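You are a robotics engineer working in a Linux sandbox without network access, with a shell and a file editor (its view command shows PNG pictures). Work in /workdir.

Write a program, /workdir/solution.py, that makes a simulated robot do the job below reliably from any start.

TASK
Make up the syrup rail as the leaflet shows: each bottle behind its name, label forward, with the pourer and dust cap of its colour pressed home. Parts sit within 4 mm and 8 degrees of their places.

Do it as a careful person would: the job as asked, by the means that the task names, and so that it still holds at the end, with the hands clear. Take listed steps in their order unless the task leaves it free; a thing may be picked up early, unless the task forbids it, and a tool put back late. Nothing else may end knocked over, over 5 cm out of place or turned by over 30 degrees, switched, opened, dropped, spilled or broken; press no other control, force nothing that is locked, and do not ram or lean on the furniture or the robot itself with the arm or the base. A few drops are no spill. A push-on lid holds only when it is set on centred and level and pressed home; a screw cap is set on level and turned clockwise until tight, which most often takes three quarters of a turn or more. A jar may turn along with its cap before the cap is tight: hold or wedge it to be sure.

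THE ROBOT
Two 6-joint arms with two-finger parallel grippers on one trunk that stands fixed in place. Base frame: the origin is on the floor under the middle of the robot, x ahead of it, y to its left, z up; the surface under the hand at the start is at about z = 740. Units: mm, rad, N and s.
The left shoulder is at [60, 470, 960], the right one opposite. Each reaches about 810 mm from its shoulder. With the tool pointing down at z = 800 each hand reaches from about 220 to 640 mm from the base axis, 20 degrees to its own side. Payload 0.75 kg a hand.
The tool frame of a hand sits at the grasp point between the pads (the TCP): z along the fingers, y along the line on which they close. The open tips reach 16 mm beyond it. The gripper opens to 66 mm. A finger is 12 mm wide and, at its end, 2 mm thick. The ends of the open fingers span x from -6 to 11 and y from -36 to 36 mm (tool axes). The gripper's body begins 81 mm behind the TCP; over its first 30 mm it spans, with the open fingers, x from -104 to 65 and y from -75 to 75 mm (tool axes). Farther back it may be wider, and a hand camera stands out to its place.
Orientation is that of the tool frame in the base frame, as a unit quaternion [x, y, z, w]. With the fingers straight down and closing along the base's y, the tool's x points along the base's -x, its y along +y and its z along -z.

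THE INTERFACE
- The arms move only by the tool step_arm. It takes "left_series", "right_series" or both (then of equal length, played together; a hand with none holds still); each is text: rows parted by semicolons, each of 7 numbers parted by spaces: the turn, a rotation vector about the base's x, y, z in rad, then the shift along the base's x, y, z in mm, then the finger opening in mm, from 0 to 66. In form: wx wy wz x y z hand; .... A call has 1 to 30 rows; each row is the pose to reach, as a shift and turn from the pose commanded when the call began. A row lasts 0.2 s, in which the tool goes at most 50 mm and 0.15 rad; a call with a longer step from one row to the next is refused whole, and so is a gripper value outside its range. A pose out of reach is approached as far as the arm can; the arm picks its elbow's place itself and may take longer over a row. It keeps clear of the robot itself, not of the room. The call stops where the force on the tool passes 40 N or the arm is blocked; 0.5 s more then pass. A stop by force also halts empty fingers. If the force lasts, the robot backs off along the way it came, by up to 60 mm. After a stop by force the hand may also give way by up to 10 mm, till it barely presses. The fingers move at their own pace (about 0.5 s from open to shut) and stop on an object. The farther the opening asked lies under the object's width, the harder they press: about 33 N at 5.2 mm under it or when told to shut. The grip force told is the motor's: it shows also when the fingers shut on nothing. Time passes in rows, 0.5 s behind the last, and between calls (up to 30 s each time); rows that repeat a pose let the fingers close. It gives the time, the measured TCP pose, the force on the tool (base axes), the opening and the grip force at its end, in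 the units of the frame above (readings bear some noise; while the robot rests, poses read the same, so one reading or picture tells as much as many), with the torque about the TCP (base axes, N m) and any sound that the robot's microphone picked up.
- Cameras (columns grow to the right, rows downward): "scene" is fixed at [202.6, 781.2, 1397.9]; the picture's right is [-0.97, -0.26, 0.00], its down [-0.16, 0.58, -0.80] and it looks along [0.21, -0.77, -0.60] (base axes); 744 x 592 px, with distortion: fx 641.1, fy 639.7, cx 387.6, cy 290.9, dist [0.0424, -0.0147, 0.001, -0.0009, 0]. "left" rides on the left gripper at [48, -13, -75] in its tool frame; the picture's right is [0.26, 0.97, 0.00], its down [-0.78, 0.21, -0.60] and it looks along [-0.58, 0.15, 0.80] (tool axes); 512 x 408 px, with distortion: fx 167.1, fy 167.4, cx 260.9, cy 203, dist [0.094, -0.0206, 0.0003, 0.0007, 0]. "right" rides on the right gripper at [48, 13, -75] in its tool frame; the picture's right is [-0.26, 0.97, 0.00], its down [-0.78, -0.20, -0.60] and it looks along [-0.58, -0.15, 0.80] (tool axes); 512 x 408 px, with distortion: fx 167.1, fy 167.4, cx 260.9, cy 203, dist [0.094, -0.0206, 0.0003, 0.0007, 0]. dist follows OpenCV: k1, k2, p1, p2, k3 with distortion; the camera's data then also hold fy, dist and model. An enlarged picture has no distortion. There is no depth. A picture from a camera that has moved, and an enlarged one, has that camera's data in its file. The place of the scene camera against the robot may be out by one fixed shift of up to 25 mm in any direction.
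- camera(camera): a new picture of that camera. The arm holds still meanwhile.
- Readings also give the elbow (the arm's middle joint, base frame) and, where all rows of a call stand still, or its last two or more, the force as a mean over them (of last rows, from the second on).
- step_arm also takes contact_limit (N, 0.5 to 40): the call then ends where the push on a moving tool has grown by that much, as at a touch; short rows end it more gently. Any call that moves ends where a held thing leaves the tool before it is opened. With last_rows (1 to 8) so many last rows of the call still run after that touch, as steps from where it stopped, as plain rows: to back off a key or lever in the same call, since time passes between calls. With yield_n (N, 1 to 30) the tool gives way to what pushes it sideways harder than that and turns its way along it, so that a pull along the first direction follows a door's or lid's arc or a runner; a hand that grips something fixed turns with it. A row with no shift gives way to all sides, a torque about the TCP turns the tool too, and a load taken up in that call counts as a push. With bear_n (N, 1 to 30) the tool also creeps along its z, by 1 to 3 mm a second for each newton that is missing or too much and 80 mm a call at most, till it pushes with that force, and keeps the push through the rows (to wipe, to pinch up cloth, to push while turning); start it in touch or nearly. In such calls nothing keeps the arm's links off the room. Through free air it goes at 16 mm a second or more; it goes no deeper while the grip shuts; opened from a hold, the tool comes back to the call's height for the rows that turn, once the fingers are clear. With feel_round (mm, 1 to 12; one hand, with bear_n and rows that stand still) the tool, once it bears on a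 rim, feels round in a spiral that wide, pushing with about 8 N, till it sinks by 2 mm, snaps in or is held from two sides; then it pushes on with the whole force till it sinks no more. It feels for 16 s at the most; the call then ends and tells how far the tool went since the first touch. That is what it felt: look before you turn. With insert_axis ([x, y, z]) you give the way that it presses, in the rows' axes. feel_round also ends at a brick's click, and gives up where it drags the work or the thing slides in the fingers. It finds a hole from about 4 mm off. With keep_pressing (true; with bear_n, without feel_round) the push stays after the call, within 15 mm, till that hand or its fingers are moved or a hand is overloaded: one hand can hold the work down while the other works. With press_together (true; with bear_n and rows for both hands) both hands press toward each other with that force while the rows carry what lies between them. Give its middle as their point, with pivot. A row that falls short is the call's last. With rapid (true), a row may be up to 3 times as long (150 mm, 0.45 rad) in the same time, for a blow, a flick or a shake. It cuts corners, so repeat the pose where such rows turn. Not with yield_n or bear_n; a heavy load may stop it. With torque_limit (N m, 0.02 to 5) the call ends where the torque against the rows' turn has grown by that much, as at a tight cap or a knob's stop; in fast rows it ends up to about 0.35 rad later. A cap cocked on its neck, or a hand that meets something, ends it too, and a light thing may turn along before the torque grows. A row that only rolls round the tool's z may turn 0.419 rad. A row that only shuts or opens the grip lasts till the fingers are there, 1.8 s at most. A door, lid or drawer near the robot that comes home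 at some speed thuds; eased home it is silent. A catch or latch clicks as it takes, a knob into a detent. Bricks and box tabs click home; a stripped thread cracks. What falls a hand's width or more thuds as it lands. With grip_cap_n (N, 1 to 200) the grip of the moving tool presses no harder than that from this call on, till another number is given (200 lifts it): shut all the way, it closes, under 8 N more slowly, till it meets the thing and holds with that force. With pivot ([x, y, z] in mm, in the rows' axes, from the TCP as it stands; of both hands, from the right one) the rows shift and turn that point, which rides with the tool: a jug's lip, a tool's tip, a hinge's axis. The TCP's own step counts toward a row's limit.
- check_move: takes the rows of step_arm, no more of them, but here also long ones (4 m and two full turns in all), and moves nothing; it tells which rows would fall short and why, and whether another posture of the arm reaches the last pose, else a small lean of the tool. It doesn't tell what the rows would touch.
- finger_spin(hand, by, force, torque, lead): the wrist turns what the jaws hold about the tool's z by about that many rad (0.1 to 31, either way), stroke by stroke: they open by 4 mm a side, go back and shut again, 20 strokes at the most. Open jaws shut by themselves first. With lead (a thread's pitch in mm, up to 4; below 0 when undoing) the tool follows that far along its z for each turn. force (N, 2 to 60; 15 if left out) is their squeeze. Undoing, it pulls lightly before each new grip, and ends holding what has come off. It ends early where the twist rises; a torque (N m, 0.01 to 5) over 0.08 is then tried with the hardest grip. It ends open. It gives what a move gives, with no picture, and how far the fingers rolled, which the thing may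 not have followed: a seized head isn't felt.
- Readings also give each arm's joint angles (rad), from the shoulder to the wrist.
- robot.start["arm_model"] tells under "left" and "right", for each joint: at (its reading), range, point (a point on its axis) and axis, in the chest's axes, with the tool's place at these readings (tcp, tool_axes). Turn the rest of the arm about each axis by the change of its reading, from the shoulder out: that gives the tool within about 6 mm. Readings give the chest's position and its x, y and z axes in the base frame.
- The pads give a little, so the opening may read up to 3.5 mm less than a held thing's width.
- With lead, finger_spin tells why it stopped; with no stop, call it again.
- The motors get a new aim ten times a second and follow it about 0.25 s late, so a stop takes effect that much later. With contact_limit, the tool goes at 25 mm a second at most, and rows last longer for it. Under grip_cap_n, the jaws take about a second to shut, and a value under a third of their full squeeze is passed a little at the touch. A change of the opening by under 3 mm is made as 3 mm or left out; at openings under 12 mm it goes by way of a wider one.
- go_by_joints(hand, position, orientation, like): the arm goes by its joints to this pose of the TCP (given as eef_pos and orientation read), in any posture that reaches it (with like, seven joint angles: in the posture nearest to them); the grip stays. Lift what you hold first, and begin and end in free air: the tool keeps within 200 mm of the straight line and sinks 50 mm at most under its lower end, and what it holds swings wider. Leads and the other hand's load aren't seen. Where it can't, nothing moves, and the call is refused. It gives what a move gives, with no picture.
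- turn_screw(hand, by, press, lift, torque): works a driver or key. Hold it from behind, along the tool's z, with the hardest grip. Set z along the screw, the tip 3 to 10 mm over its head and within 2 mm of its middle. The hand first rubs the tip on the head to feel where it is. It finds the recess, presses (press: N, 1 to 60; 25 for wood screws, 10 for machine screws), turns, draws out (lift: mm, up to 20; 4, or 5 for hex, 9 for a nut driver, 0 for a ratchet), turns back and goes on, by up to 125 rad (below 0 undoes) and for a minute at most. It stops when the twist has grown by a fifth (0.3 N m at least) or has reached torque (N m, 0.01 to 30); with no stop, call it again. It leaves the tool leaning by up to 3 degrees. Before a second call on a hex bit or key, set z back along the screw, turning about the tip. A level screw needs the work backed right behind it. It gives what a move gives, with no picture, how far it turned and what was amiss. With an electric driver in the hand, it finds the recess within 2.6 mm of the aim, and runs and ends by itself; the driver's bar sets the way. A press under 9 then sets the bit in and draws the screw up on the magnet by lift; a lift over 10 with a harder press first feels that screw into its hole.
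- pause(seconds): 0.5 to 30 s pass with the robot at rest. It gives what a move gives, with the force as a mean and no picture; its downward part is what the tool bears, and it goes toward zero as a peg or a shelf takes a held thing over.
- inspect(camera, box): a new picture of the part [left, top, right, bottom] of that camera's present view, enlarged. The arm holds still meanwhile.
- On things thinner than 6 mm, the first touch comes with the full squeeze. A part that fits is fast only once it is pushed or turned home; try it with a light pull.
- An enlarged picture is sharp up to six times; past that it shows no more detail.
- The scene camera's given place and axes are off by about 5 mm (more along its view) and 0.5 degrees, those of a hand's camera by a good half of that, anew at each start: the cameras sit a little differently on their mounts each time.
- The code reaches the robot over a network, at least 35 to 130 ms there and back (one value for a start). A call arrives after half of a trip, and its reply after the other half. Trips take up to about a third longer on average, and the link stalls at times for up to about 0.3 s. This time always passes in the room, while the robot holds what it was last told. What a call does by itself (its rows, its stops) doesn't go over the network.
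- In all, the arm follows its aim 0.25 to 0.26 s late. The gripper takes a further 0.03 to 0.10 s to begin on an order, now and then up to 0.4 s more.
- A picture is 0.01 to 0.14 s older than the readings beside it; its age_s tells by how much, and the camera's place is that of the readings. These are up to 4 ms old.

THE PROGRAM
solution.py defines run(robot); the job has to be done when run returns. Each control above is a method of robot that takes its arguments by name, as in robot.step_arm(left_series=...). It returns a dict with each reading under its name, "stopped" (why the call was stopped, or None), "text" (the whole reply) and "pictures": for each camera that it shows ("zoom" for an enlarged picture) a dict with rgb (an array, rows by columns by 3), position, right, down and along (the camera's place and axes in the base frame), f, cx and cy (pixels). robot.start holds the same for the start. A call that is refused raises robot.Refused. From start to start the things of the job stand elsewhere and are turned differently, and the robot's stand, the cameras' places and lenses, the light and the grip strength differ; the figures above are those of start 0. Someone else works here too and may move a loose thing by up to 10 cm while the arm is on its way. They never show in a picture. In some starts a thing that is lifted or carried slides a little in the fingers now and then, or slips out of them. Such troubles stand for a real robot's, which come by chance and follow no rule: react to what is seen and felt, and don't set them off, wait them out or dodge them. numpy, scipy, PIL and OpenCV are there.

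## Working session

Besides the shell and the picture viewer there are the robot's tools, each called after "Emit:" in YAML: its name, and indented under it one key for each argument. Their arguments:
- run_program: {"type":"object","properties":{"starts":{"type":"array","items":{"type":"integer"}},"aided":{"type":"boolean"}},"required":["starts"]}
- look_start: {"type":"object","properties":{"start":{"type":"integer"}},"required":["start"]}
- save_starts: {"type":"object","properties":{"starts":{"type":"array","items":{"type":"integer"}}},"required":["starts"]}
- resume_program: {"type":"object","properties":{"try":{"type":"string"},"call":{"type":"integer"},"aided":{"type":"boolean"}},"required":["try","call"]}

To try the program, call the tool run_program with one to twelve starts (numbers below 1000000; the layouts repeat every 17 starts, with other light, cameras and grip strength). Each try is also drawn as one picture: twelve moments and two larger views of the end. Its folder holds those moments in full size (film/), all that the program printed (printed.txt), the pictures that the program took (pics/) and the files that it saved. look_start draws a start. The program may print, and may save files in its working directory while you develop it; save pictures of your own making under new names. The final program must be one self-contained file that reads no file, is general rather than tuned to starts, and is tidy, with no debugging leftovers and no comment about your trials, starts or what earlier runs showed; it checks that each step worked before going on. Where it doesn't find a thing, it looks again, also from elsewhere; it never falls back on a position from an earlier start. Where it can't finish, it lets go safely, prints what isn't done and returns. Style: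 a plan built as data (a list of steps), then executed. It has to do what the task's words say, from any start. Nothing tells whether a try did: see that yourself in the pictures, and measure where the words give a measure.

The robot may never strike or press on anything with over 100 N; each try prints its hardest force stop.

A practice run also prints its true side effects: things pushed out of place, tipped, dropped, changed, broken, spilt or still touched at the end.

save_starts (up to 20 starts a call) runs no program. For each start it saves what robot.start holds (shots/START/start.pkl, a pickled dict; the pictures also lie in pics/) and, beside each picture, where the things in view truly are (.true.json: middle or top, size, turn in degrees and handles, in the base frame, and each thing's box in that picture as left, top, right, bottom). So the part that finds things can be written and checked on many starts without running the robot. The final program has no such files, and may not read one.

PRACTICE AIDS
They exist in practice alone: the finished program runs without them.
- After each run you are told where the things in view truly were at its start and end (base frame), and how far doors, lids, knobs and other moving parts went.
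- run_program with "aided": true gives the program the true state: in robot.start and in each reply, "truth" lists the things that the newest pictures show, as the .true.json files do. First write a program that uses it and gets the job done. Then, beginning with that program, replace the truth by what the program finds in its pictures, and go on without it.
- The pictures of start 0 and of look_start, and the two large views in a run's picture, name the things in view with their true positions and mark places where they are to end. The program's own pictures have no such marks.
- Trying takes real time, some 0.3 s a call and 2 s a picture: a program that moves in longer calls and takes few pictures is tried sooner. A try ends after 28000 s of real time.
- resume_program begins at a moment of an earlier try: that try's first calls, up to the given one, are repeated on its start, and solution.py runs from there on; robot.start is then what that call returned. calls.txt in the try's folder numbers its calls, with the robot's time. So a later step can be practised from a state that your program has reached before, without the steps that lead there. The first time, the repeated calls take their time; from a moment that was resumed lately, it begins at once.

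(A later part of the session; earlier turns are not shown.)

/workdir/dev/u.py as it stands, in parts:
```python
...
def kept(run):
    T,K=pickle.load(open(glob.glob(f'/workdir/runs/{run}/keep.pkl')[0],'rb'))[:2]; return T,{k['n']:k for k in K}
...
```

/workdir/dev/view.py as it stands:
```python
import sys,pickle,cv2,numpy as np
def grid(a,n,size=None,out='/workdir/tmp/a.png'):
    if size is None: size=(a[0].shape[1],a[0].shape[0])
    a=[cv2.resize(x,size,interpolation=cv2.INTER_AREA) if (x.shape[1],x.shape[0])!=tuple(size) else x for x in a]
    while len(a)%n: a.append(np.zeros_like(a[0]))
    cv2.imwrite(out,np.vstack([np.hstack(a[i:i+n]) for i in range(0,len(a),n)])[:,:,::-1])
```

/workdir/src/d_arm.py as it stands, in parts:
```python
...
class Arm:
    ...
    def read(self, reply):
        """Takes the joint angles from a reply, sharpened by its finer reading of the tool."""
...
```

Emit:
run_program:
  starts: [39,40,41,42,43,44,45,46,47,48,49,50]
  aided: true

```text
start 39: the program ran to its end; ended at 1297 s after 715 calls; force stops 0; side effects: none; picture: runs/029_start39/film.png
truly, at the start (base frame, mm): bottle rail middle [486.0, 63.0, 756.0], turned -93.0 degrees; mint bottle middle [476.0, -306.0, 810.0], turned 14.0 degrees; honey bottle middle [587.0, 361.0, 810.0], turned -153.0 degrees; berry bottle middle [653.0, -214.0, 810.0], turned -146.0 degrees; violet bottle middle [396.0, 436.0, 810.0], turned -63.0 degrees; orgeat bottle middle [509.0, 308.0, 810.0], turned -96.0 degrees; green pourer middle [377.0, -76.0, 779.0], turned -90.0 degrees; green dust cap middle [411.0, 342.0, 748.0], turned -172.0 degrees; yellow pourer middle [378.0, 74.0, 779.0], turned -90.0 degrees; yellow dust cap middle [476.0, 394.0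, 748.0], turned 28.0 degrees; red pourer middle [377.0, -126.0, 779.0], turned -90.0 degrees; red dust cap middle [348.0, 150.0, 756.0], turned -91.0 degrees; purple pourer middle [378.0, 24.0, 779.0], turned -90.0 degrees; purple dust cap middle [339.0, 288.0, 756.0], turned -118.0 degrees; blue pourer middle [378.0, -26.0, 779.0], turned -90.0 degrees; blue dust cap middle [406.0, 248.0, 748.0], turned -58.0 degrees
truly, at the end (base frame, mm): bottle rail middle [486.0, 63.0, 756.0], turned -93.0 degrees; mint bottle middle [494.0, 211.0, 820.0], turned -91.0 degrees; honey bottle middle [491.0, 137.0, 820.0], turned -92.0 degrees; berry bottle middle [487.0, 62.0, 820.0], turned -94.0 degrees; violet bottle middle [483.0, -11.0, 820.0], turned -93.0 degrees; orgeat bottle middle [479.0, -84.0, 820.0], turned -93.0 degrees; green pourer middle [494.0, 211.0, 904.0], turned -62.0 degrees; green dust cap middle [494.0, 211.0, 926.0], turned 67.0 degrees; yellow pourer middle [491.0, 137.0, 904.0], turned -62.0 degrees; yellow dust cap middle [491.0, 137.0, 926.0], turned -156.0 degrees; red pourer middle [487.0, 62.0, 904.0], turned -64.0 degrees; red dust cap middle [487.0, 62.0, 926.0], turned -96.0 degrees; purple pourer middle [483.0, -11.0, 904.0], turned -61.0 degrees; purple dust cap middle [483.0, -11.0, 926.0], turned -14.0 degrees; blue pourer middle [479.0, -84.0, 904.0], turned -123.0 degrees; blue dust cap middle [479.0, -84.0, 926.0], turned 116.0 degrees
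Done: find the rail and measure the arms
Done: stand each bottle behind its name
Done: press the pourers into the bottles
Trouble: no way was found to take the blue dust cap.
Done: press the dust caps onto the pourers
Done: look the rail over
Done: take the hands clear

start 40: the program ran to its end; ended at 1231 s after 697 calls; force stops 0; side effects: none; picture: runs/029_start40/film.png
truly, at the start (base frame, mm): bottle rail middle [531.0, 25.0, 756.0], turned -91.0 degrees; mint bottle middle [598.0, -368.0, 810.0], turned -22.0 degrees; honey bottle middle [642.0, 211.0, 810.0], turned -135.0 degrees; berry bottle middle [462.0, -306.0, 810.0], turned -116.0 degrees; violet bottle middle [552.0, 290.0, 810.0], turned -61.0 degrees; orgeat bottle middle [436.0, 318.0, 810.0], turned -92.0 degrees; green pourer middle [371.0, -143.0, 779.0], turned -79.0 degrees; green dust cap middle [334.0, 193.0, 748.0], turned -138.0 degrees; yellow pourer middle [342.0, 4.0, 779.0], turned -79.0 degrees; yellow dust cap middle [330.0, 323.0, 756.0], turned -124.0 degrees; red pourer middle [381.0, -192.0, 779.0], turned -79.0 degrees; red dust cap middle [332.0, 93.0, 748.0], turned 170.0 degrees; purple pourer middle [352.0, -45.0, 779.0], turned -79.0 degrees; purple dust cap middle [377.0, 257.0, 748.0], turned -148.0 degrees; blue pourer middle [362.0, -94.0, 779.0], turned -79.0 degrees; blue dust cap middle [378.0, 103.0, 756.0], turned -65.0 degrees
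truly, at the end (base frame, mm): bottle rail middle [531.0, 25.0, 756.0], turned -91.0 degrees; mint bottle middle [533.0, 172.0, 820.0], turned -92.0 degrees; honey bottle middle [531.0, 99.0, 820.0], turned -94.0 degrees; berry bottle middle [532.0, 25.0, 820.0], turned -95.0 degrees; violet bottle middle [529.0, -49.0, 820.0], turned -93.0 degrees; orgeat bottle middle [529.0, -123.0, 820.0], turned -93.0 degrees; green pourer middle [533.0, 172.0, 904.0], turned -75.0 degrees; green dust cap middle [533.0, 172.0, 926.0], turned -127.0 degrees; yellow pourer middle [531.0, 99.0, 904.0], turned -49.0 degrees; yellow dust cap middle [531.0, 99.0, 926.0], turned 109.0 degrees; red pourer middle [532.0, 25.0, 904.0], turned 11.0 degrees; red dust cap middle [532.0, 25.0, 926.0], turned -168.0 degrees; purple pourer middle [529.0, -49.0, 904.0], turned -5.0 degrees; purple dust cap middle [529.0, -49.0, 926.0], turned 163.0 degrees; blue pourer middle [529.0, -123.0, 904.0], turned -122.0 degrees; blue dust cap middle [529.0, -123.0, 926.0], turned -67.0 degrees
Done: find the rail and measure the arms
Done: stand each bottle behind its name
Done: press the pourers into the bottles
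Done: press the dust caps onto the pourers
Done: look the rail over
Done: take the hands clear

start 41: the program ran to its end; ended at 1303 s after 728 calls; force stops 0; side effects: none; picture: runs/029_start41/film.png
truly, at the start (base frame, mm): bottle rail middle [522.0, -15.0, 756.0], turned -81.0 degrees; mint bottle middle [478.0, -378.0, 810.0], turned -57.0 degrees; honey bottle middle [565.0, 242.0, 810.0], turned -149.0 degrees; berry bottle middle [695.0, -269.0, 810.0], turned -95.0 degrees; violet bottle middle [552.0, 345.0, 810.0], turned -146.0 degrees; orgeat bottle middle [457.0, 245.0, 810.0], turned -92.0 degrees; green pourer middle [389.0, -295.0, 779.0], turned -92.0 degrees; green dust cap middle [410.0, 163.0, 748.0], turned 6.0 degrees; yellow pourer middle [395.0, -146.0, 779.0], turned -92.0 degrees; yellow dust cap middle [338.0, 250.0, 756.0], turned -74.0 degrees; red pourer middle [387.0, -345.0, 779.0], turned -92.0 degrees; red dust cap middle [393.0, -43.0, 748.0], turned -98.0 degrees; purple pourer middle [393.0, -196.0, 779.0], turned -92.0 degrees; purple dust cap middle [395.0, 245.0, 756.0], turned -111.0 degrees; blue pourer middle [391.0, -245.0, 779.0], turned -92.0 degrees; blue dust cap middle [355.0, 4.0, 756.0], turned -75.0 degrees
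truly, at the end (base frame, mm): bottle rail middle [522.0, -15.0, 756.0], turned -81.0 degrees; mint bottle middle [499.0, 131.0, 820.0], turned -81.0 degrees; honey bottle middle [511.0, 57.0, 820.0], turned -79.0 degrees; berry bottle middle [522.0, -15.0, 820.0], turned -78.0 degrees; violet bottle middle [533.0, -88.0, 820.0], turned -81.0 degrees; orgeat bottle middle [546.0, -161.0, 820.0], turned -83.0 degrees; green pourer middle [499.0, 131.0, 904.0], turned 175.0 degrees; green dust cap middle [499.0, 131.0, 926.0], turned -153.0 degrees; yellow pourer middle [511.0, 57.0, 904.0], turned -20.0 degrees; yellow dust cap middle [511.0, 57.0, 926.0], turned 176.0 degrees; red pourer middle [522.0, -15.0, 904.0], turned 161.0 degrees; red dust cap middle [522.0, -15.0, 926.0], turned 178.0 degrees; purple pourer middle [533.0, -88.0, 904.0], turned 174.0 degrees; purple dust cap middle [533.0, -88.0, 926.0], turned -13.0 degrees; blue pourer middle [546.0, -161.0, 904.0], turned -130.0 degrees; blue dust cap middle [546.0, -161.0, 926.0], turned -98.0 degrees
Done: find the rail and measure the arms
Done: stand each bottle behind its name
Done: press the pourers into the bottles
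Done: press the dust caps onto the pourers
Done: look the rail over
Done: take the hands clear

start 42: the program ran to its end; ended at 563 s after 283 calls; force stops 0; side effects: none; picture: runs/029_start42/film.png
truly, at the start (base frame, mm): bottle rail middle [516.0, -143.0, 756.0], turned -87.0 degrees; mint bottle middle [523.0, -475.0, 810.0], turned -85.0 degrees; honey bottle middle [688.0, 113.0, 810.0], turned -97.0 degrees; berry bottle middle [616.0, -424.0, 810.0], turned -36.0 degrees; violet bottle middle [567.0, 236.0, 810.0], turned -78.0 degrees; orgeat bottle middle [606.0, 123.0, 810.0], turned -72.0 degrees; green pourer middle [411.0, -398.0, 779.0], turned -84.0 degrees; green dust cap middle [498.0, 109.0, 748.0], turned 45.0 degrees; yellow pourer middle [396.0, -248.0, 779.0], turned -84.0 degrees; yellow dust cap middle [466.0, 184.0, 748.0], turned 33.0 degrees; red pourer middle [416.0, -447.0, 779.0], turned -84.0 degrees; red dust cap middle [375.0, -72.0, 756.0], turned -78.0 degrees; purple pourer middle [401.0, -298.0, 779.0], turned -84.0 degrees; purple dust cap middle [437.0, 105.0, 756.0], turned -79.0 degrees; blue pourer middle [406.0, -348.0, 779.0], turned -84.0 degrees; blue dust cap middle [433.0, -127.0, 756.0], turned -71.0 degrees
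truly, at the end (base frame, mm): bottle rail middle [516.0, -143.0, 756.0], turned -87.0 degrees; mint bottle middle [509.0, 5.0, 820.0], turned -86.0 degrees; honey bottle middle [688.0, 113.0, 810.0], turned -97.0 degrees; berry bottle middle [517.0, -143.0, 820.0], turned -87.0 degrees; violet bottle middle [520.0, -217.0, 820.0], turned -88.0 degrees; orgeat bottle middle [524.0, -291.0, 820.0], turned -88.0 degrees; green pourer middle [411.0, -398.0, 779.0], turned -84.0 degrees; green dust cap middle [498.0, 109.0, 748.0], turned 45.0 degrees; yellow pourer middle [396.0, -248.0, 779.0], turned -84.0 degrees; yellow dust cap middle [466.0, 184.0, 748.0], turned 33.0 degrees; red pourer middle [416.0, -447.0, 779.0], turned -84.0 degrees; red dust cap middle [375.0, -72.0, 756.0], turned -78.0 degrees; purple pourer middle [401.0, -298.0, 779.0], turned -84.0 degrees; purple dust cap middle [437.0, 105.0, 756.0], turned -79.0 degrees; blue pourer middle [406.0, -348.0, 779.0], turned -84.0 degrees; blue dust cap middle [433.0, -127.0, 756.0], turned -71.0 degrees
Done: find the rail and measure the arms
Trouble: no way was found to take the honey bottle.
Trouble: no way was found to take the honey bottle.
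Trouble: no way was found to take the honey bottle.
Trouble: no way was found to take the honey bottle.
Giving up: a bottle could not be found, reached or seated.
Not done: stand each bottle behind its name; press the pourers into the bottles; press the dust caps onto the pourers; look the rail over
Not in place: green pourer, green dust cap, honey bottle, yellow pourer, yellow dust cap, red pourer, red dust cap, purple pourer, purple dust cap, blue pourer, blue dust cap

start 43: the program ran to its end; ended at 1251 s after 709 calls; force stops 0; side effects: none; picture: runs/029_start43/film.png
truly, at the start (base frame, mm): bottle rail middle [591.0, -102.0, 756.0], turned -94.0 degrees; mint bottle middle [580.0, -443.0, 810.0], turned 143.0 degrees; honey bottle middle [582.0, 164.0, 810.0], turned -38.0 degrees; berry bottle middle [656.0, -352.0, 810.0], turned -130.0 degrees; violet bottle middle [569.0, 256.0, 810.0], turned 77.0 degrees; orgeat bottle middle [494.0, 80.0, 810.0], turned 171.0 degrees; green pourer middle [445.0, -261.0, 779.0], turned -108.0 degrees; green dust cap middle [459.0, 1.0, 748.0], turned -59.0 degrees; yellow pourer middle [491.0, -118.0, 779.0], turned -108.0 degrees; yellow dust cap middle [456.0, 265.0, 756.0], turned -74.0 degrees; red pourer middle [430.0, -308.0, 779.0], turned -108.0 degrees; red dust cap middle [405.0, -48.0, 748.0], turned -174.0 degrees; purple pourer middle [475.0, -165.0, 779.0], turned -108.0 degrees; purple dust cap middle [401.0, 190.0, 756.0], turned -102.0 degrees; blue pourer middle [460.0, -213.0, 779.0], turned -108.0 degrees; blue dust cap middle [451.0, -46.0, 756.0], turned -79.0 degrees
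truly, at the end (base frame, mm): bottle rail middle [591.0, -102.0, 756.0], turned -94.0 degrees; mint bottle middle [600.0, 45.0, 820.0], turned -94.0 degrees; honey bottle middle [596.0, -29.0, 820.0], turned -95.0 degrees; berry bottle middle [591.0, -102.0, 820.0], turned -95.0 degrees; violet bottle middle [587.0, -177.0, 820.0], turned -94.0 degrees; orgeat bottle middle [582.0, -249.0, 820.0], turned -93.0 degrees; green pourer middle [600.0, 45.0, 904.0], turned -19.0 degrees; green dust cap middle [600.0, 45.0, 926.0], turned -172.0 degrees; yellow pourer middle [596.0, -29.0, 904.0], turned -77.0 degrees; yellow dust cap middle [596.0, -29.0, 926.0], turned -15.0 degrees; red pourer middle [591.0, -102.0, 904.0], turned 146.0 degrees; red dust cap middle [591.0, -102.0, 926.0], turned 179.0 degrees; purple pourer middle [587.0, -177.0, 904.0], turned -154.0 degrees; purple dust cap middle [587.0, -177.0, 926.0], turned -178.0 degrees; blue pourer middle [582.0, -249.0, 904.0], turned -139.0 degrees; blue dust cap middle [582.0, -249.0, 926.0], turned -82.0 degrees
Done: find the rail and measure the arms
Done: stand each bottle behind its name
Done: press the pourers into the bottles
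Trouble: the purple dust cap is not where it was.
Done: press the dust caps onto the pourers
Done: look the rail over
Done: take the hands clear

start 44: the program ran to its end; ended at 1167 s after 667 calls; force stops 0; side effects: none; picture: runs/029_start44/film.png
truly, at the start (base frame, mm): bottle rail middle [470.0, -74.0, 756.0], turned -105.0 degrees; mint bottle middle [399.0, -478.0, 810.0], turned -61.0 degrees; honey bottle middle [544.0, 194.0, 810.0], turned 76.0 degrees; berry bottle middle [516.0, -370.0, 810.0], turned 97.0 degrees; violet bottle middle [389.0, 274.0, 810.0], turned -35.0 degrees; orgeat bottle middle [410.0, 181.0, 810.0], turned -87.0 degrees; green pourer middle [330.0, -339.0, 779.0], turned -83.0 degrees; green dust cap middle [275.0, 103.0, 756.0], turned -64.0 degrees; yellow pourer middle [317.0, -103.0, 753.0], turned 149.0 degrees; yellow dust cap middle [344.0, 110.0, 756.0], turned -85.0 degrees; red pourer middle [336.0, -388.0, 779.0], turned -83.0 degrees; red dust cap middle [273.0, -29.0, 756.0], turned -65.0 degrees; purple pourer middle [318.0, -239.0, 779.0], turned -83.0 degrees; purple dust cap middle [271.0, 168.0, 756.0], turned -99.0 degrees; blue pourer middle [324.0, -289.0, 779.0], turned -83.0 degrees; blue dust cap middle [322.0, -33.0, 756.0], turned -88.0 degrees
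truly, at the end (base frame, mm): bottle rail middle [470.0, -75.0, 756.0], turned -105.0 degrees; mint bottle middle [507.0, 69.0, 820.0], turned -103.0 degrees; honey bottle middle [489.0, -4.0, 820.0], turned -102.0 degrees; berry bottle middle [470.0, -75.0, 820.0], turned -105.0 degrees; violet bottle middle [452.0, -146.0, 820.0], turned -104.0 degrees; orgeat bottle middle [433.0, -218.0, 820.0], turned -105.0 degrees; green pourer middle [507.0, 69.0, 904.0], turned 31.0 degrees; green dust cap middle [507.0, 69.0, 926.0], turned -3.0 degrees; yellow pourer middle [489.0, -4.0, 904.0], turned -178.0 degrees; yellow dust cap middle [489.0, -4.0, 926.0], turned -99.0 degrees; red pourer middle [470.0, -75.0, 904.0], turned -119.0 degrees; red dust cap middle [470.0, -75.0, 926.0], turned -110.0 degrees; purple pourer middle [452.0, -146.0, 904.0], turned -90.0 degrees; purple dust cap middle [452.0, -146.0, 926.0], turned -131.0 degrees; blue pourer middle [433.0, -218.0, 904.0], turned 30.0 degrees; blue dust cap middle [433.0, -218.0, 926.0], turned -88.0 degrees
Done: find the rail and measure the arms
Done: stand each bottle behind its name
Done: press the pourers into the bottles
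Done: press the dust caps onto the pourers
Done: look the rail over
Done: take the hands clear

start 45: the program ran to its end; ended at 1087 s after 637 calls; force stops 0; side effects: none; picture: runs/029_start45/film.png
truly, at the start (base frame, mm): bottle rail middle [479.0, -95.0, 756.0], turned -95.0 degrees; mint bottle middle [475.0, -383.0, 810.0], turned 49.0 degrees; honey bottle middle [602.0, 166.0, 810.0], turned -97.0 degrees; berry bottle middle [596.0, -293.0, 810.0], turned -107.0 degrees; violet bottle middle [499.0, 282.0, 810.0], turned -86.0 degrees; orgeat bottle middle [484.0, 183.0, 810.0], turned -105.0 degrees; green pourer middle [373.0, -287.0, 779.0], turned -90.0 degrees; green dust cap middle [334.0, 116.0, 748.0], turned 82.0 degrees; yellow pourer middle [373.0, -137.0, 779.0], turned -90.0 degrees; yellow dust cap middle [374.0, 110.0, 756.0], turned -108.0 degrees; red pourer middle [373.0, -337.0, 779.0], turned -90.0 degrees; red dust cap middle [385.0, -37.0, 748.0], turned 61.0 degrees; purple pourer middle [373.0, -187.0, 779.0], turned -90.0 degrees; purple dust cap middle [380.0, 178.0, 756.0], turned -93.0 degrees; blue pourer middle [373.0, -237.0, 779.0], turned -90.0 degrees; blue dust cap middle [336.0, -57.0, 756.0], turned -79.0 degrees
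truly, at the end (base frame, mm): bottle rail middle [479.0, -95.0, 756.0], turned -95.0 degrees; mint bottle middle [491.0, 53.0, 820.0], turned -95.0 degrees; honey bottle middle [485.0, -22.0, 820.0], turned -93.0 degrees; berry bottle middle [478.0, -94.0, 820.0], turned -95.0 degrees; violet bottle middle [473.0, -168.0, 820.0], turned -94.0 degrees; orgeat bottle middle [467.0, -242.0, 820.0], turned -95.0 degrees; green pourer middle [491.0, 53.0, 904.0], turned -18.0 degrees; green dust cap middle [491.0, 53.0, 926.0], turned -167.0 degrees; yellow pourer middle [485.0, -22.0, 904.0], turned 11.0 degrees; yellow dust cap middle [485.0, -22.0, 926.0], turned -157.0 degrees; red dust cap middle [478.0, -94.0, 926.0], turned 160.0 degrees; purple dust cap middle [473.0, -168.0, 926.0], turned -128.0 degrees; blue pourer middle [467.0, -242.0, 904.0], turned -140.0 degrees; blue dust cap middle [467.0, -242.0, 926.0], turned -113.0 degrees; rubber seal middle [405.0, 715.0, 755.0], turned -90.0 degrees; pourer block middle [371.0, -238.0, 749.0], turned -90.0 degrees
Done: find the rail and measure the arms
Done: stand each bottle behind its name
Done: press the pourers into the bottles
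Done: press the dust caps onto the pourers
Done: look the rail over
Done: take the hands clear

start 46: the program ran to its end; ended at 1237 s after 705 calls; force stops 0; side effects: none; picture: runs/029_start46/film.png
truly, at the start (base frame, mm): bottle rail middle [534.0, -101.0, 756.0], turned -98.0 degrees; mint bottle middle [601.0, -474.0, 810.0], turned -57.0 degrees; honey bottle middle [564.0, 171.0, 810.0], turned -130.0 degrees; berry bottle middle [588.0, -385.0, 810.0], turned -110.0 degrees; violet bottle middle [411.0, 303.0, 810.0], turned -41.0 degrees; orgeat bottle middle [453.0, 216.0, 810.0], turned 64.0 degrees; green pourer middle [373.0, -342.0, 779.0], turned -76.0 degrees; green dust cap middle [339.0, 96.0, 756.0], turned -97.0 degrees; yellow pourer middle [364.0, -91.0, 753.0], turned 159.0 degrees; yellow dust cap middle [341.0, 198.0, 756.0], turned -117.0 degrees; red pourer middle [385.0, -390.0, 779.0], turned -76.0 degrees; red dust cap middle [429.0, 45.0, 748.0], turned -22.0 degrees; purple pourer middle [350.0, -245.0, 779.0], turned -76.0 degrees; purple dust cap middle [471.0, 123.0, 756.0], turned -75.0 degrees; blue pourer middle [362.0, -293.0, 779.0], turned -76.0 degrees; blue dust cap middle [433.0, -12.0, 748.0], turned -157.0 degrees
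truly, at the end (base frame, mm): bottle rail middle [534.0, -101.0, 756.0], turned -98.0 degrees; mint bottle middle [555.0, 45.0, 820.0], turned -96.0 degrees; honey bottle middle [544.0, -29.0, 820.0], turned -98.0 degrees; berry bottle middle [533.0, -102.0, 820.0], turned -100.0 degrees; violet bottle middle [524.0, -175.0, 820.0], turned -97.0 degrees; orgeat bottle middle [514.0, -248.0, 820.0], turned -99.0 degrees; green pourer middle [555.0, 45.0, 904.0], turned 69.0 degrees; green dust cap middle [555.0, 45.0, 926.0], turned 1.0 degrees; purple dust cap middle [524.0, -175.0, 926.0], turned -128.0 degrees; blue pourer middle [514.0, -248.0, 904.0], turned 37.0 degrees; blue dust cap middle [514.0, -248.0, 926.0], turned -64.0 degrees; pourer block middle [360.0, -295.0, 749.0], turned -76.0 degrees; rubber seal middle [405.0, 715.0, 755.0], turned -90.0 degrees; water globe middle [550.0, 720.0, 795.0], turned -90.0 degrees
Done: find the rail and measure the arms
Done: stand each bottle behind its name
Done: press the pourers into the bottles
Done: press the dust caps onto the pourers
Done: look the rail over
Done: take the hands clear

start 47: the program ran to its end; ended at 1177 s after 668 calls; force stops 0; side effects: none; picture: runs/029_start47/film.png
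truly, at the start (base frame, mm): bottle rail middle [575.0, -92.0, 756.0], turned -91.0 degrees; mint bottle middle [522.0, -412.0, 810.0], turned 37.0 degrees; honey bottle middle [589.0, 171.0, 810.0], turned -150.0 degrees; berry bottle middle [609.0, -370.0, 810.0], turned -129.0 degrees; violet bottle middle [437.0, 318.0, 810.0], turned 28.0 degrees; orgeat bottle middle [484.0, 221.0, 810.0], turned -62.0 degrees; green pourer middle [412.0, -344.0, 779.0], turned -102.0 degrees; green dust cap middle [501.0, 113.0, 756.0], turned -100.0 degrees; yellow pourer middle [451.0, -99.0, 753.0], turned 165.0 degrees; yellow dust cap middle [442.0, 111.0, 748.0], turned 4.0 degrees; red pourer middle [402.0, -393.0, 779.0], turned -102.0 degrees; red dust cap middle [419.0, -28.0, 748.0], turned 28.0 degrees; purple pourer middle [432.0, -246.0, 779.0], turned -102.0 degrees; purple dust cap middle [506.0, 56.0, 756.0], turned -119.0 degrees; blue pourer middle [422.0, -295.0, 779.0], turned -102.0 degrees; blue dust cap middle [466.0, -33.0, 756.0], turned -86.0 degrees
truly, at the end (base frame, mm): bottle rail middle [575.0, -92.0, 756.0], turned -91.0 degrees; mint bottle middle [578.0, 56.0, 820.0], turned -91.0 degrees; honey bottle middle [576.0, -19.0, 820.0], turned -94.0 degrees; berry bottle middle [575.0, -93.0, 820.0], turned -92.0 degrees; violet bottle middle [574.0, -166.0, 820.0], turned -92.0 degrees; orgeat bottle middle [573.0, -240.0, 820.0], turned -92.0 degrees; green pourer middle [578.0, 56.0, 904.0], turned 18.0 degrees; green dust cap middle [578.0, 56.0, 926.0], turned -58.0 degrees; yellow pourer middle [576.0, -19.0, 904.0], turned -170.0 degrees; yellow dust cap middle [576.0, -19.0, 926.0], turned 160.0 degrees; red pourer middle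 [575.0, -93.0, 904.0], turned 44.0 degrees; red dust cap middle [575.0, -93.0, 926.0], turned 163.0 degrees; purple pourer middle [574.0, -166.0, 904.0], turned -1.0 degrees; purple dust cap middle [574.0, -166.0, 926.0], turned -136.0 degrees; blue pourer middle [573.0, -240.0, 904.0], turned -135.0 degrees; blue dust cap middle [573.0, -240.0, 926.0], turned -136.0 degrees
Done: find the rail and measure the arms
Done: stand each bottle behind its name
Done: press the pourers into the bottles
Done: press the dust caps onto the pourers
Done: look the rail over
Done: take the hands clear

start 48: the program ran to its end; ended at 1264 s after 730 calls; force stops 0; side effects: none; picture: runs/029_start48/film.png
truly, at the start (base frame, mm): bottle rail middle [543.0, -104.0, 756.0], turned -87.0 degrees; mint bottle middle [448.0, -452.0, 810.0], turned -42.0 degrees; honey bottle middle [551.0, 155.0, 810.0], turned 58.0 degrees; berry bottle middle [629.0, -355.0, 810.0], turned -126.0 degrees; violet bottle middle [454.0, 314.0, 810.0], turned -60.0 degrees; orgeat bottle middle [429.0, 113.0, 810.0], turned 162.0 degrees; green pourer middle [424.0, -303.0, 779.0], turned -95.0 degrees; green dust cap middle [325.0, -27.0, 756.0], turned -88.0 degrees; yellow pourer middle [436.0, -154.0, 779.0], turned -95.0 degrees; yellow dust cap middle [446.0, 200.0, 756.0], turned -124.0 degrees; red pourer middle [420.0, -353.0, 779.0], turned -95.0 degrees; red dust cap middle [364.0, -84.0, 756.0], turned -107.0 degrees; purple pourer middle [432.0, -204.0, 779.0], turned -95.0 degrees; purple dust cap middle [424.0, 37.0, 748.0], turned 53.0 degrees; blue pourer middle [428.0, -253.0, 779.0], turned -95.0 degrees; blue dust cap middle [450.0, -58.0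, 756.0], turned -80.0 degrees
truly, at the end (base frame, mm): bottle rail middle [543.0, -104.0, 756.0], turned -87.0 degrees; mint bottle middle [536.0, 44.0, 820.0], turned -87.0 degrees; honey bottle middle [540.0, -29.0, 820.0], turned -89.0 degrees; berry bottle middle [543.0, -104.0, 820.0], turned -88.0 degrees; violet bottle middle [547.0, -177.0, 820.0], turned -87.0 degrees; orgeat bottle middle [550.0, -251.0, 820.0], turned -89.0 degrees; green pourer middle [536.0, 44.0, 904.0], turned 4.0 degrees; green dust cap middle [536.0, 44.0, 926.0], turned -40.0 degrees; yellow pourer middle [540.0, -29.0, 904.0], turned 2.0 degrees; yellow dust cap middle [540.0, -29.0, 926.0], turned 163.0 degrees; red pourer middle [543.0, -104.0, 904.0], turned 18.0 degrees; red dust cap middle [543.0, -104.0, 926.0], turned -164.0 degrees; purple pourer middle [547.0, -177.0, 904.0], turned -132.0 degrees; purple dust cap middle [547.0, -177.0, 926.0], turned 133.0 degrees; blue pourer middle [550.0, -251.0, 904.0], turned -148.0 degrees; blue dust cap middle [550.0, -251.0, 926.0], turned -92.0 degrees
Done: find the rail and measure the arms
Trying another place, because the orgeat bottle does not go into its place.
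Done: stand each bottle behind its name
Done: press the pourers into the bottles
Done: press the dust caps onto the pourers
Done: look the rail over
Done: take the hands clear

start 49: the program ran to its end; ended at 1364 s after 769 calls; force stops 2, the hardest at 40 N; side effects: none; picture: runs/029_start49/film.png
truly, at the start (base frame, mm): bottle rail middle [534.0, -141.0, 756.0], turned -105.0 degrees; mint bottle middle [560.0, -474.0, 810.0], turned -68.0 degrees; honey bottle middle [559.0, 159.0, 810.0], turned 60.0 degrees; berry bottle middle [697.0, -380.0, 810.0], turned 110.0 degrees; violet bottle middle [531.0, 265.0, 810.0], turned 7.0 degrees; orgeat bottle middle [466.0, 142.0, 810.0], turned -41.0 degrees; green pourer middle [364.0, -298.0, 779.0], turned -91.0 degrees; green dust cap middle [410.0, 20.0, 748.0], turned 135.0 degrees; yellow pourer middle [367.0, -148.0, 779.0], turned -91.0 degrees; yellow dust cap middle [381.0, 184.0, 756.0], turned -101.0 degrees; red pourer middle [364.0, -348.0, 779.0], turned -91.0 degrees; red dust cap middle [367.0, -83.0, 756.0], turned -117.0 degrees; purple pourer middle [366.0, -198.0, 779.0], turned -91.0 degrees; purple dust cap middle [340.0, 113.0, 756.0], turned -100.0 degrees; blue pourer middle [365.0, -248.0, 779.0], turned -91.0 degrees; blue dust cap middle [411.0, -41.0, 756.0], turned -53.0 degrees
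truly, at the end (base frame, mm): bottle rail middle [534.0, -141.0, 756.0], turned -105.0 degrees; mint bottle middle [572.0, 2.0, 820.0], turned -103.0 degrees; honey bottle middle [554.0, -70.0, 820.0], turned -107.0 degrees; berry bottle middle [534.0, -140.0, 820.0], turned -105.0 degrees; violet bottle middle [516.0, -212.0, 820.0], turned -103.0 degrees; orgeat bottle middle [497.0, -285.0, 820.0], turned -107.0 degrees; green pourer middle [572.0, 2.0, 904.0], turned 12.0 degrees; green dust cap middle [572.0, 2.0, 926.0], turned 106.0 degrees; yellow pourer middle [554.0, -70.0, 904.0], turned -165.0 degrees; yellow dust cap middle [554.0, -70.0, 926.0], turned -11.0 degrees; red pourer middle [534.0, -140.0, 904.0], turned -134.0 degrees; red dust cap middle [534.0, -140.0, 926.0], turned -132.0 degrees; purple pourer middle [516.0, -212.0, 904.0], turned -133.0 degrees; purple dust cap middle [516.0, -212.0, 926.0], turned -129.0 degrees; blue pourer middle [497.0, -285.0, 904.0], turned -137.0 degrees; blue dust cap middle [497.0, -285.0, 926.0], turned -71.0 degrees
Done: find the rail and measure the arms
Trying another place, because the berry bottle does not go into its place.
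Done: stand each bottle behind its name
Done: press the pourers into the bottles
Done: press the dust caps onto the pourers
Done: look the rail over
Done: take the hands clear

start 50: the program ran to its end; ended at 1114 s after 639 calls; force stops 0; side effects: none; picture: runs/029_start50/film.png
truly, at the start (base frame, mm): bottle rail middle [458.0, -50.0, 756.0], turned -80.0 degrees; mint bottle middle [434.0, -306.0, 810.0], turned -157.0 degrees; honey bottle middle [632.0, 170.0, 810.0], turned -152.0 degrees; berry bottle middle [520.0, -339.0, 810.0], turned -127.0 degrees; violet bottle middle [463.0, 334.0, 810.0], turned -78.0 degrees; orgeat bottle middle [401.0, 214.0, 810.0], turned -146.0 degrees; green pourer middle [338.0, -302.0, 779.0], turned -90.0 degrees; green dust cap middle [286.0, 148.0, 756.0], turned -94.0 degrees; yellow pourer middle [338.0, -152.0, 779.0], turned -90.0 degrees; yellow dust cap middle [280.0, 280.0, 756.0], turned -56.0 degrees; red pourer middle [338.0, -352.0, 779.0], turned -90.0 degrees; red dust cap middle [282.0, -7.0, 756.0], turned -92.0 degrees; purple pourer middle [338.0, -202.0, 779.0], turned -90.0 degrees; purple dust cap middle [359.0, 286.0, 748.0], turned 117.0 degrees; blue pourer middle [338.0, -252.0, 779.0], turned -90.0 degrees; blue dust cap middle [330.0, 31.0, 748.0], turned -164.0 degrees
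truly, at the end (base frame, mm): bottle rail middle [458.0, -50.0, 756.0], turned -80.0 degrees; mint bottle middle [431.0, 96.0, 820.0], turned -78.0 degrees; honey bottle middle [444.0, 22.0, 820.0], turned -83.0 degrees; berry bottle middle [458.0, -50.0, 820.0], turned -80.0 degrees; violet bottle middle [470.0, -122.0, 820.0], turned -80.0 degrees; orgeat bottle middle [484.0, -195.0, 820.0], turned -81.0 degrees; green pourer middle [431.0, 96.0, 904.0], turned 11.0 degrees; green dust cap middle [431.0, 96.0, 926.0], turned -84.0 degrees; yellow pourer middle [444.0, 22.0, 904.0], turned 37.0 degrees; yellow dust cap middle [444.0, 22.0, 926.0], turned 41.0 degrees; red pourer middle [458.0, -50.0, 904.0], turned -140.0 degrees; red dust cap middle [458.0, -50.0, 926.0], turned -143.0 degrees; purple pourer middle [470.0, -122.0, 904.0], turned -125.0 degrees; purple dust cap middle [470.0, -122.0, 926.0], turned 161.0 degrees; blue pourer middle [484.0, -195.0, 904.0], turned -112.0 degrees; blue dust cap middle [484.0, -195.0, 926.0], turned -86.0 degrees
Done: find the rail and measure the arms
Done: stand each bottle behind its name
Done: press the pourers into the bottles
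Done: press the dust caps onto the pourers
Done: look the rail over
Done: take the hands clear
```

```bash
cd /workdir; python3 dev/verdict.py 029; cat dev/lg; grep -E "LEG|TROUBLE|leaflet|identify|rest honey" runs/029_start42/log.txt | head -60; ls -d runs/*start8 runs/*start25; grep -hE "LEG honey|leaflet" runs/*start8/log.txt runs/*start25/log.txt
```

```text
029_start39 yaw [2, 1, -1, 0, 0] ok snaps 10 legs 17 enterfail 8 slid 0 gone 0 trouble 1 [('1296', '1939')]
029_start40 yaw [-1, -3, -4, -2, -2] ok snaps 10 legs 19 enterfail 2 slid 1 gone 0 trouble 0 [('1231', '1871')]
029_start41 yaw [0, 2, 3, 0, -2] ok snaps 10 legs 20 enterfail 4 slid 0 gone 0 trouble 0 [('1302', '1932')]
029_start42 yaw [1, -10, 0, -1, -1] BAD green pourer:433 green dust cap:207 honey bottle:253 snaps 0 legs 10 enterfail 1 slid 1 gone 0 trouble 4 [('563', '859')]
029_start43 yaw [0, -1, -1, 0, 1] ok snaps 10 legs 22 enterfail 1 slid 1 gone 0 trouble 1 [('1251', '1871')]
029_start44 yaw [2, 3, 0, 1, 0] ok snaps 10 legs 18 enterfail 3 slid 0 gone 0 trouble 0 [('1167', '1762')]
029_start45 yaw [0, 2, 0, 1, 0] ok snaps 10 legs 19 enterfail 0 slid 0 gone 0 trouble 0 [('1087', '1659')]
029_start46 yaw [2, 0, -2, 1, -1] ok snaps 10 legs 19 enterfail 2 slid 0 gone 0 trouble 0 [('1237', '1825')]
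029_start47 yaw [0, -3, -1, -1, -1] ok snaps 10 legs 18 enterfail 2 slid 0 gone 0 trouble 0 [('1177', '1752')]
029_start48 yaw [0, -2, -1, 0, -2] ok snaps 10 legs 20 enterfail 7 slid 0 gone 0 trouble 1 [('1264', '1902')]
029_start49 yaw [2, -2, 0, 2, -2] ok snaps 10 legs 21 enterfail 7 slid 0 gone 0 trouble 1 [('1364', '2042')]
029_start50 yaw [2, -3, 0, 0, -1] ok snaps 10 legs 16 enterfail 2 slid 0 gone 0 trouble 0 [('1114', '1719')]
#!/bin/bash
# lg RUN PATTERN [grep args]
r=$1; shift
grep -v "REPLY  {" /workdir/runs/$r/log.txt | sed -E 's/ bottle/B/; s/ dust cap/C/; s/ pourer/P/; s/ +/ /g; s/\[ /[/g; s/ \]/]/g' | grep -E "$@" | cut -c1-110
108 leaflet [ 701. -164.] -92.0 rail [ 521. -148.] 
130 identify red pourer 0.35 2 #1
134 identify green pourer 0.39 2 #2
137 identify blue pourer 0.37 2 #3
141 identify purple pourer 0.29 2 #4
144 identify yellow pourer 0.38 2 #5
148 identify blue dust cap 0.17 1 #6
151 identify red dust cap 0.18 1 #7
156 identify green dust cap 0.18 1 #8
158 identify purple dust cap 0.18 1 #9
162 identify yellow dust cap 0.18 1 #10
162 LEG orgeat bottle left 0.5 10.0 
200 LEG orgeat bottle right 0.5 4.2 
257 LEG violet bottle left 0.5 9.5 
291 LEG violet bottle right 0.5 4.2 
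337 LEG berry bottle right 0.5 4.4 
403 LEG mint bottle right 0.5 4.6 
456 LEG honey bottle left 0.5 inf 
456 TROUBLE no way was found to take the honey bottle 
480 LEG honey bottle left 0.5 inf 
480 TROUBLE no way was found to take the honey bottle 
506 LEG honey bottle left 0.5 inf 
506 TROUBLE no way was found to take the honey bottle 
531 LEG honey bottle left 0.5 inf 
531 TROUBLE no way was found to take the honey bottle 
runs/017_start8
runs/024_start8
runs/025_start25
112 leaflet [ 698. -160.] -95.0 rail [ 521. -147.] 
410 LEG honey bottle left 0.75 11.1 
458 LEG honey bottle right 0.5 4.4 
108 leaflet [ 701. -164.] -92.0 rail [ 520. -147.] 
397 LEG honey bottle left 0.75 11.0 
444 LEG honey bottle right 0.5 4.1 
```

View /workdir/runs/029_start42/film.png

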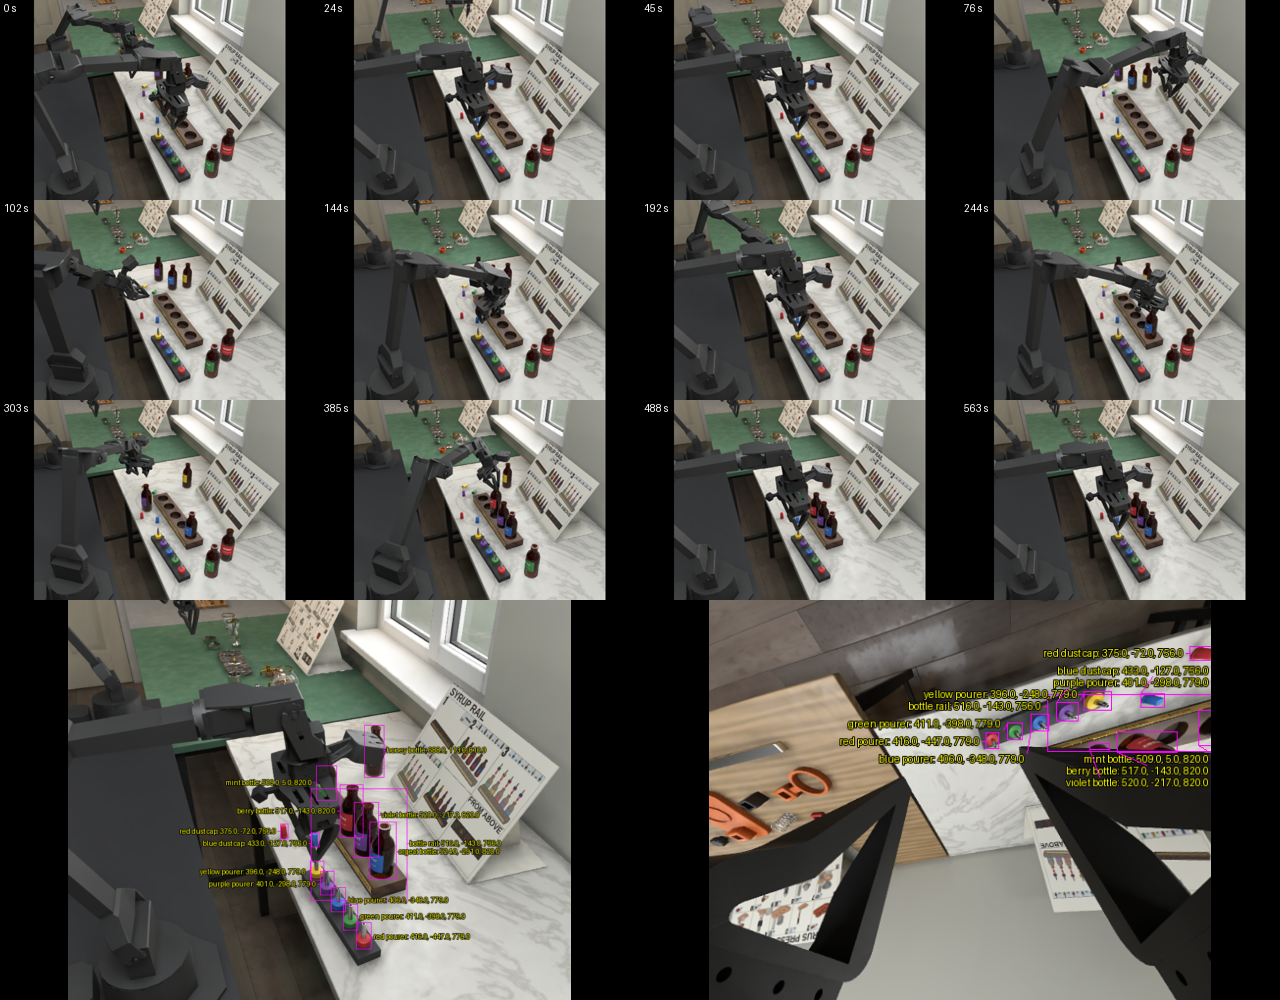

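```bash
cd /workdir; ls dev; cat dev/fake.py dev/u.py; python3 - <<'EOF'
import pickle
for d in ('024_start8','025_start25','029_start42'):
    K=pickle.load(open(f'runs/{d}/keep.pkl','rb'))
    H=K[6] if len(K)>6 else []
    print(d,[h for h in H if h[1]=='honey bottle'][:2],K[5]['offsets'])
EOF
grep -E "LEG|TROUBLE|identify|rest blue dust" runs/029_start39/log.txt | tail -14
```

```text
arm0.py
cam.py
drop.py
e1.py
e2.py
e3.py
e4.py
e5.py
e6.py
e7.py
e8.py
ebase.py
enter.py
fake.py
hist.py
kin.py
lay.py
lg
note.py
pics.py
plantest.py
resurvey.py
snap.py
sor.py
u.py
util.py
verdict.py
view.py
vis0.py
x0.py
x1.py
x2.py
x3.py
x4.py
x5.py
exec(open('/workdir/dev/u.py').read())
note=lambda *a,**k:None
A=pickle.load(open('tmp/all.pkl','rb'))
class Arm0:
    def __init__(s,r,h): s.hand=h
Arm=Arm0
def fake(T):
    b=Bench(None); P=lambda t,z:frame(np.r_[t['centre'][:2],z],turn(2,np.radians(t['yaw'])))
    b.rail.pose=P(T['bottle rail'],772); b.block.pose=P(T['blue pourer'],758); b.rail.sure=b.block.sure=True
    xs=[t['centre'][0] for t in T.values()]; front=min(min(xs)-35,345)
    b.top=np.minimum(np.minimum(FIELD[...,0]-front,front+580-FIELD[...,0]),520-np.abs(FIELD[...,1]-b.rail.pose[1,3]))
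    b.leaflet.pose=frame([max(front+365,b.rail.pose[0,3]+95),b.rail.pose[1,3],740],turn(2,-np.pi/2))@LEAFLET.lean; b.leaflet.sure=True
    b.zones=[((front+520,-1200,700),(1400,1200,1600))]
    for p in b.parts:
        t=T[p.name]; c=np.array(t['centre'])
        if t['tilt']>45: pl=p.kind.lying(c,np.radians(t['yaw'])); p.rest(pl,pl.pose)
        else: pl=b.rests(p,c)[0]; p.rest(pl,pl.pose@frame(0*UP,turn(2,np.radians(t['yaw']-90))))
    return b
import sys,json,pickle,glob,time
sys.path.insert(0,'/workdir/dev')
for f in sorted(glob.glob('/workdir/src/*.py')): exec(compile(open(f).read(),f,'exec'))
from view import grid
np.set_printoptions(suppress=True,linewidth=190,precision=2)
def lastlog(k=-1): return pickle.load(open(sorted(glob.glob('/workdir/runs/*/log.pkl'))[k],'rb'))
def draw(view,fits=(),z=1,txt=None):
    im=np.clip(view.rgb*215,0,255).astype(np.uint8); im[view.blind]=im[view.blind]//2+np.uint8([40,0,40]); im=cv2.resize(im,None,fx=z,fy=z,interpolation=cv2.INTER_CUBIC)
    for f in fits:
        if isinstance(f,tuple):
            for p in view.trace(*f)[1]:
                if np.abs(p).max()<5000: cv2.circle(im,tuple(((p+.5)*z*8-4).astype(int)),4,(0,200,255),-1,cv2.LINE_AA,3)
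        elif hasattr(f,'last'):
            _,px,n,lk,m,t=f.last
            for p,mm,tt in zip(px,m,t): cv2.circle(im,tuple(((p+.5)*z*8-4).astype(int)),6,(0,255,0) if tt>.25 and abs(mm)<f.slack else (255,0,0),-1,cv2.LINE_AA,3)
    if txt:
        for c,w in(((0,0,0),3),((255,255,0),1)): cv2.putText(im,txt,(4,16),0,.55,c,w)
    return im
def mkview(l):
    b=np.percentile((l['pic']['rgb'][::4,::4]/l['cast']).min(2),90); v=View(l['pic'],l['pose'],l['cast']*max(b,130))
    v.blind=v.paint(Fingers(l['gap']),l['tool'],grow=int(3+v.focal[0]/150)); return v
def show(L,n=4,size=(448,357),blind=False):
    a=[]
    for l in L:
        im=np.ascontiguousarray((draw(mkview(l)) if blind else l['pic']['rgb'])[::-1,::-1])
        for c,w in(((0,0,0),3),((255,255,0),1)): cv2.putText(im,l['name']+' f%d'%l['pic']['f'],(4,16),0,.55,c,w)
        a.append(im)
    grid(a,n,size)
def survey(f):
    V,rail,T,C=pickle.load(open(f,'rb')); out=[]
    for d in V:
        v=View.__new__(View); v.__dict__=dict(d,rgb=d['rgb'].astype(np.float32),stacks={}); out.append(v)
    r=T['bottle rail']; W=rail@inverse(frame(np.r_[r['centre'][:2],772],turn(2,np.radians(r['yaw']))))
    for t in T.values(): t['c']=apply(W,t['centre']); t['y']=np.radians(t['yaw'])+heading(W[:3,0])
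    return out,rail,T
def kept(run):
    T,K=pickle.load(open(glob.glob(f'/workdir/runs/{run}/keep.pkl')[0],'rb'))[:2]; return T,{k['n']:k for k in K}
def kview(k):
    v=View.__new__(View); v.__dict__=dict(k['view'],stacks={}); v.rgb=cv2.imdecode(k['jpg'],1).astype(np.float32)/215
    v.blind=np.unpackbits(k['blind'])[:v.rgb.shape[0]*v.rgb.shape[1]].reshape(v.rgb.shape[:2])>0; return v
def colour_of(k):
    s=' '.join(k['a'])
    for c,n in SYRUPS.items():
        if c in s or n in s: return c
def refit(k,search,i=0,guess=None,colour=None):
    f=k['fits'][i]; v=kview(k); w,U=np.linalg.eigh(f['prior'][:3,:3]); sp=1/np.sqrt(np.diag(f['prior']))
    return Fit(v,globals()[f['shape']],f['guess'] if guess is None else guess,sp,colour or colour_of(k),search,False,f['sunk'])
def flip(im): return np.ascontiguousarray(im[::-1,::-1])
def sv(run):
    import os
    d=f'/workdir/runs/{run}'
    if os.path.exists(d+'/survey.pkl'): V,rail,T=survey(d+'/survey.pkl'); return V,rail
    s=pickle.load(open(d+'/sv.pkl','rb')) if os.path.exists(d+'/sv.pkl') else pickle.load(open(d+'/keep.pkl','rb'))[5]
    return [kview(dict(view={k:x for k,x in v.items() if k not in('jpg','blind')},jpg=v['jpg'],blind=v['blind'])) for v in s['views']],s['rail']
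024_start8 [(5.9, 'honey bottle', [688.0, 113.0, 810.0], -97.0), (431.7, 'honey bottle', [689.0, 113.0, 810.0], -97.0)] {'left': array([-0.00310313,  0.00239926, -0.00838457,  0.01632508, -0.01029876,
        0.04603434]), 'right': array([-0.01860831, -0.00274177,  0.00165888,  0.01929329,  0.00552239,
       -0.05369044])}
025_start25 [(5.8, 'honey bottle', [688.0, 113.0, 810.0], -97.0), (421.4, 'honey bottle', [688.0, 113.0, 828.0], -97.0)] {'left': array([-0.00427969,  0.00417468, -0.00963018,  0.01932874, -0.01244489,
        0.04132991]), 'right': array([-0.01835239, -0.00234643,  0.00203861,  0.0194127 ,  0.00569062,
       -0.05694498])}
029_start42 [(5.8, 'honey bottle', [688.0, 113.0, 810.0], -97.0)] {'left': array([-0.0023882 ,  0.00378943, -0.01006187,  0.01640773, -0.01201064,
        0.04493722]), 'right': array([-0.02062367, -0.00253999,  0.00244916,  0.01999942,  0.00568402,
       -0.05229741])}
639 LEG blue pourer right 0.25 4.4 
724 LEG green pourer left 0.5 4.2 
792 LEG purple pourer left 0.5 4.5 
874 LEG red pourer left 0.75 5.0 
926 LEG red dust cap left 0.25 6.1 
976 LEG purple dust cap left 0.5 6.2 
1030 LEG yellow dust cap left 1.05 7.5 
1114 LEG green dust cap left 1.05 8.4 
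1183 LEG blue dust cap left 0.5 inf 
1183 TROUBLE no way was found to take the blue dust cap 
1202 identify blue dust cap 0.18 1 #147
1202 LEG blue dust cap left 1.57 11.9 
1215 rest blue dust cap 1.0 1.0 [ 0.2 -2.3  0.4] #148
1218 rest blue dust cap 0.94 1.0 [-0.2  0.4  0.4] #149
```

```bash
cd /workdir; grep -E "blue dust" runs/029_start39/log.txt | head; python3 - <<'EOF'
exec(open('dev/u.py').read())
T,K=kept('029_start39')
print([ (n,k['a']) for n,k in K.items() if k['a'][0]=='identify'])
H=pickle.load(open('runs/029_start39/keep.pkl','rb'))[6]
print([h for h in H if h[1]=='blue dust cap'][:5])
EOF
```

```text
180 identify blue dust cap 0.18 1 #7
1183 LEG blue dust cap left 0.5 inf 
1183 TROUBLE no way was found to take the blue dust cap 
1202 identify blue dust cap 0.18 1 #147
1202 LEG blue dust cap left 1.57 11.9 
1215 rest blue dust cap 1.0 1.0 [ 0.2 -2.3  0.4] #148
1218 rest blue dust cap 0.94 1.0 [-0.2  0.4  0.4] #149
1229 grip blue dust cap left 1.57 13.6 [ 2.9 -1.5  4.2] 
1231 held blue dust cap 1.0 0.66 [ 4.3  0.1 15.8] [0.1 0.2 0. ]  #150
1237 held blue dust cap 1.0 0.65 [ 4.3  0.1 15.8] [ 0.1 -0.  -0. ]  #151
[(1, ['identify', 'red pourer', '0.39', '2']), (2, ['identify', 'green pourer', '0.35', '2']), (3, ['identify', 'blue pourer', '0.38', '2']), (4, ['identify', 'purple pourer', '0.31', '2']), (5, ['identify', 'yellow pourer', '0.41', '2']), (6, ['identify', 'red dust cap', '0.18', '1']), (7, ['identify', 'blue dust cap', '0.18', '1']), (8, ['identify', 'purple dust cap', '0.18', '1']), (9, ['identify', 'green dust cap', '0.18', '1']), (10, ['identify', 'yellow dust cap', '0.18', '1']), (147, ['identify', 'blue dust cap', '0.18', '1'])]
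[(4.1, 'blue dust cap', [406.0, 248.0, 748.0], -58.0), (1229.3, 'blue dust cap', [410.0, 250.0, 749.0], -59.0), (1231.0, 'blue dust cap', [410.0, 251.0, 764.0], -59.0), (1231.0, 'blue dust cap', [411.0, 251.0, 764.0], -59.0), (1236.6, 'blue dust cap', [469.0, -119.0, 942.0], 117.0)]
```

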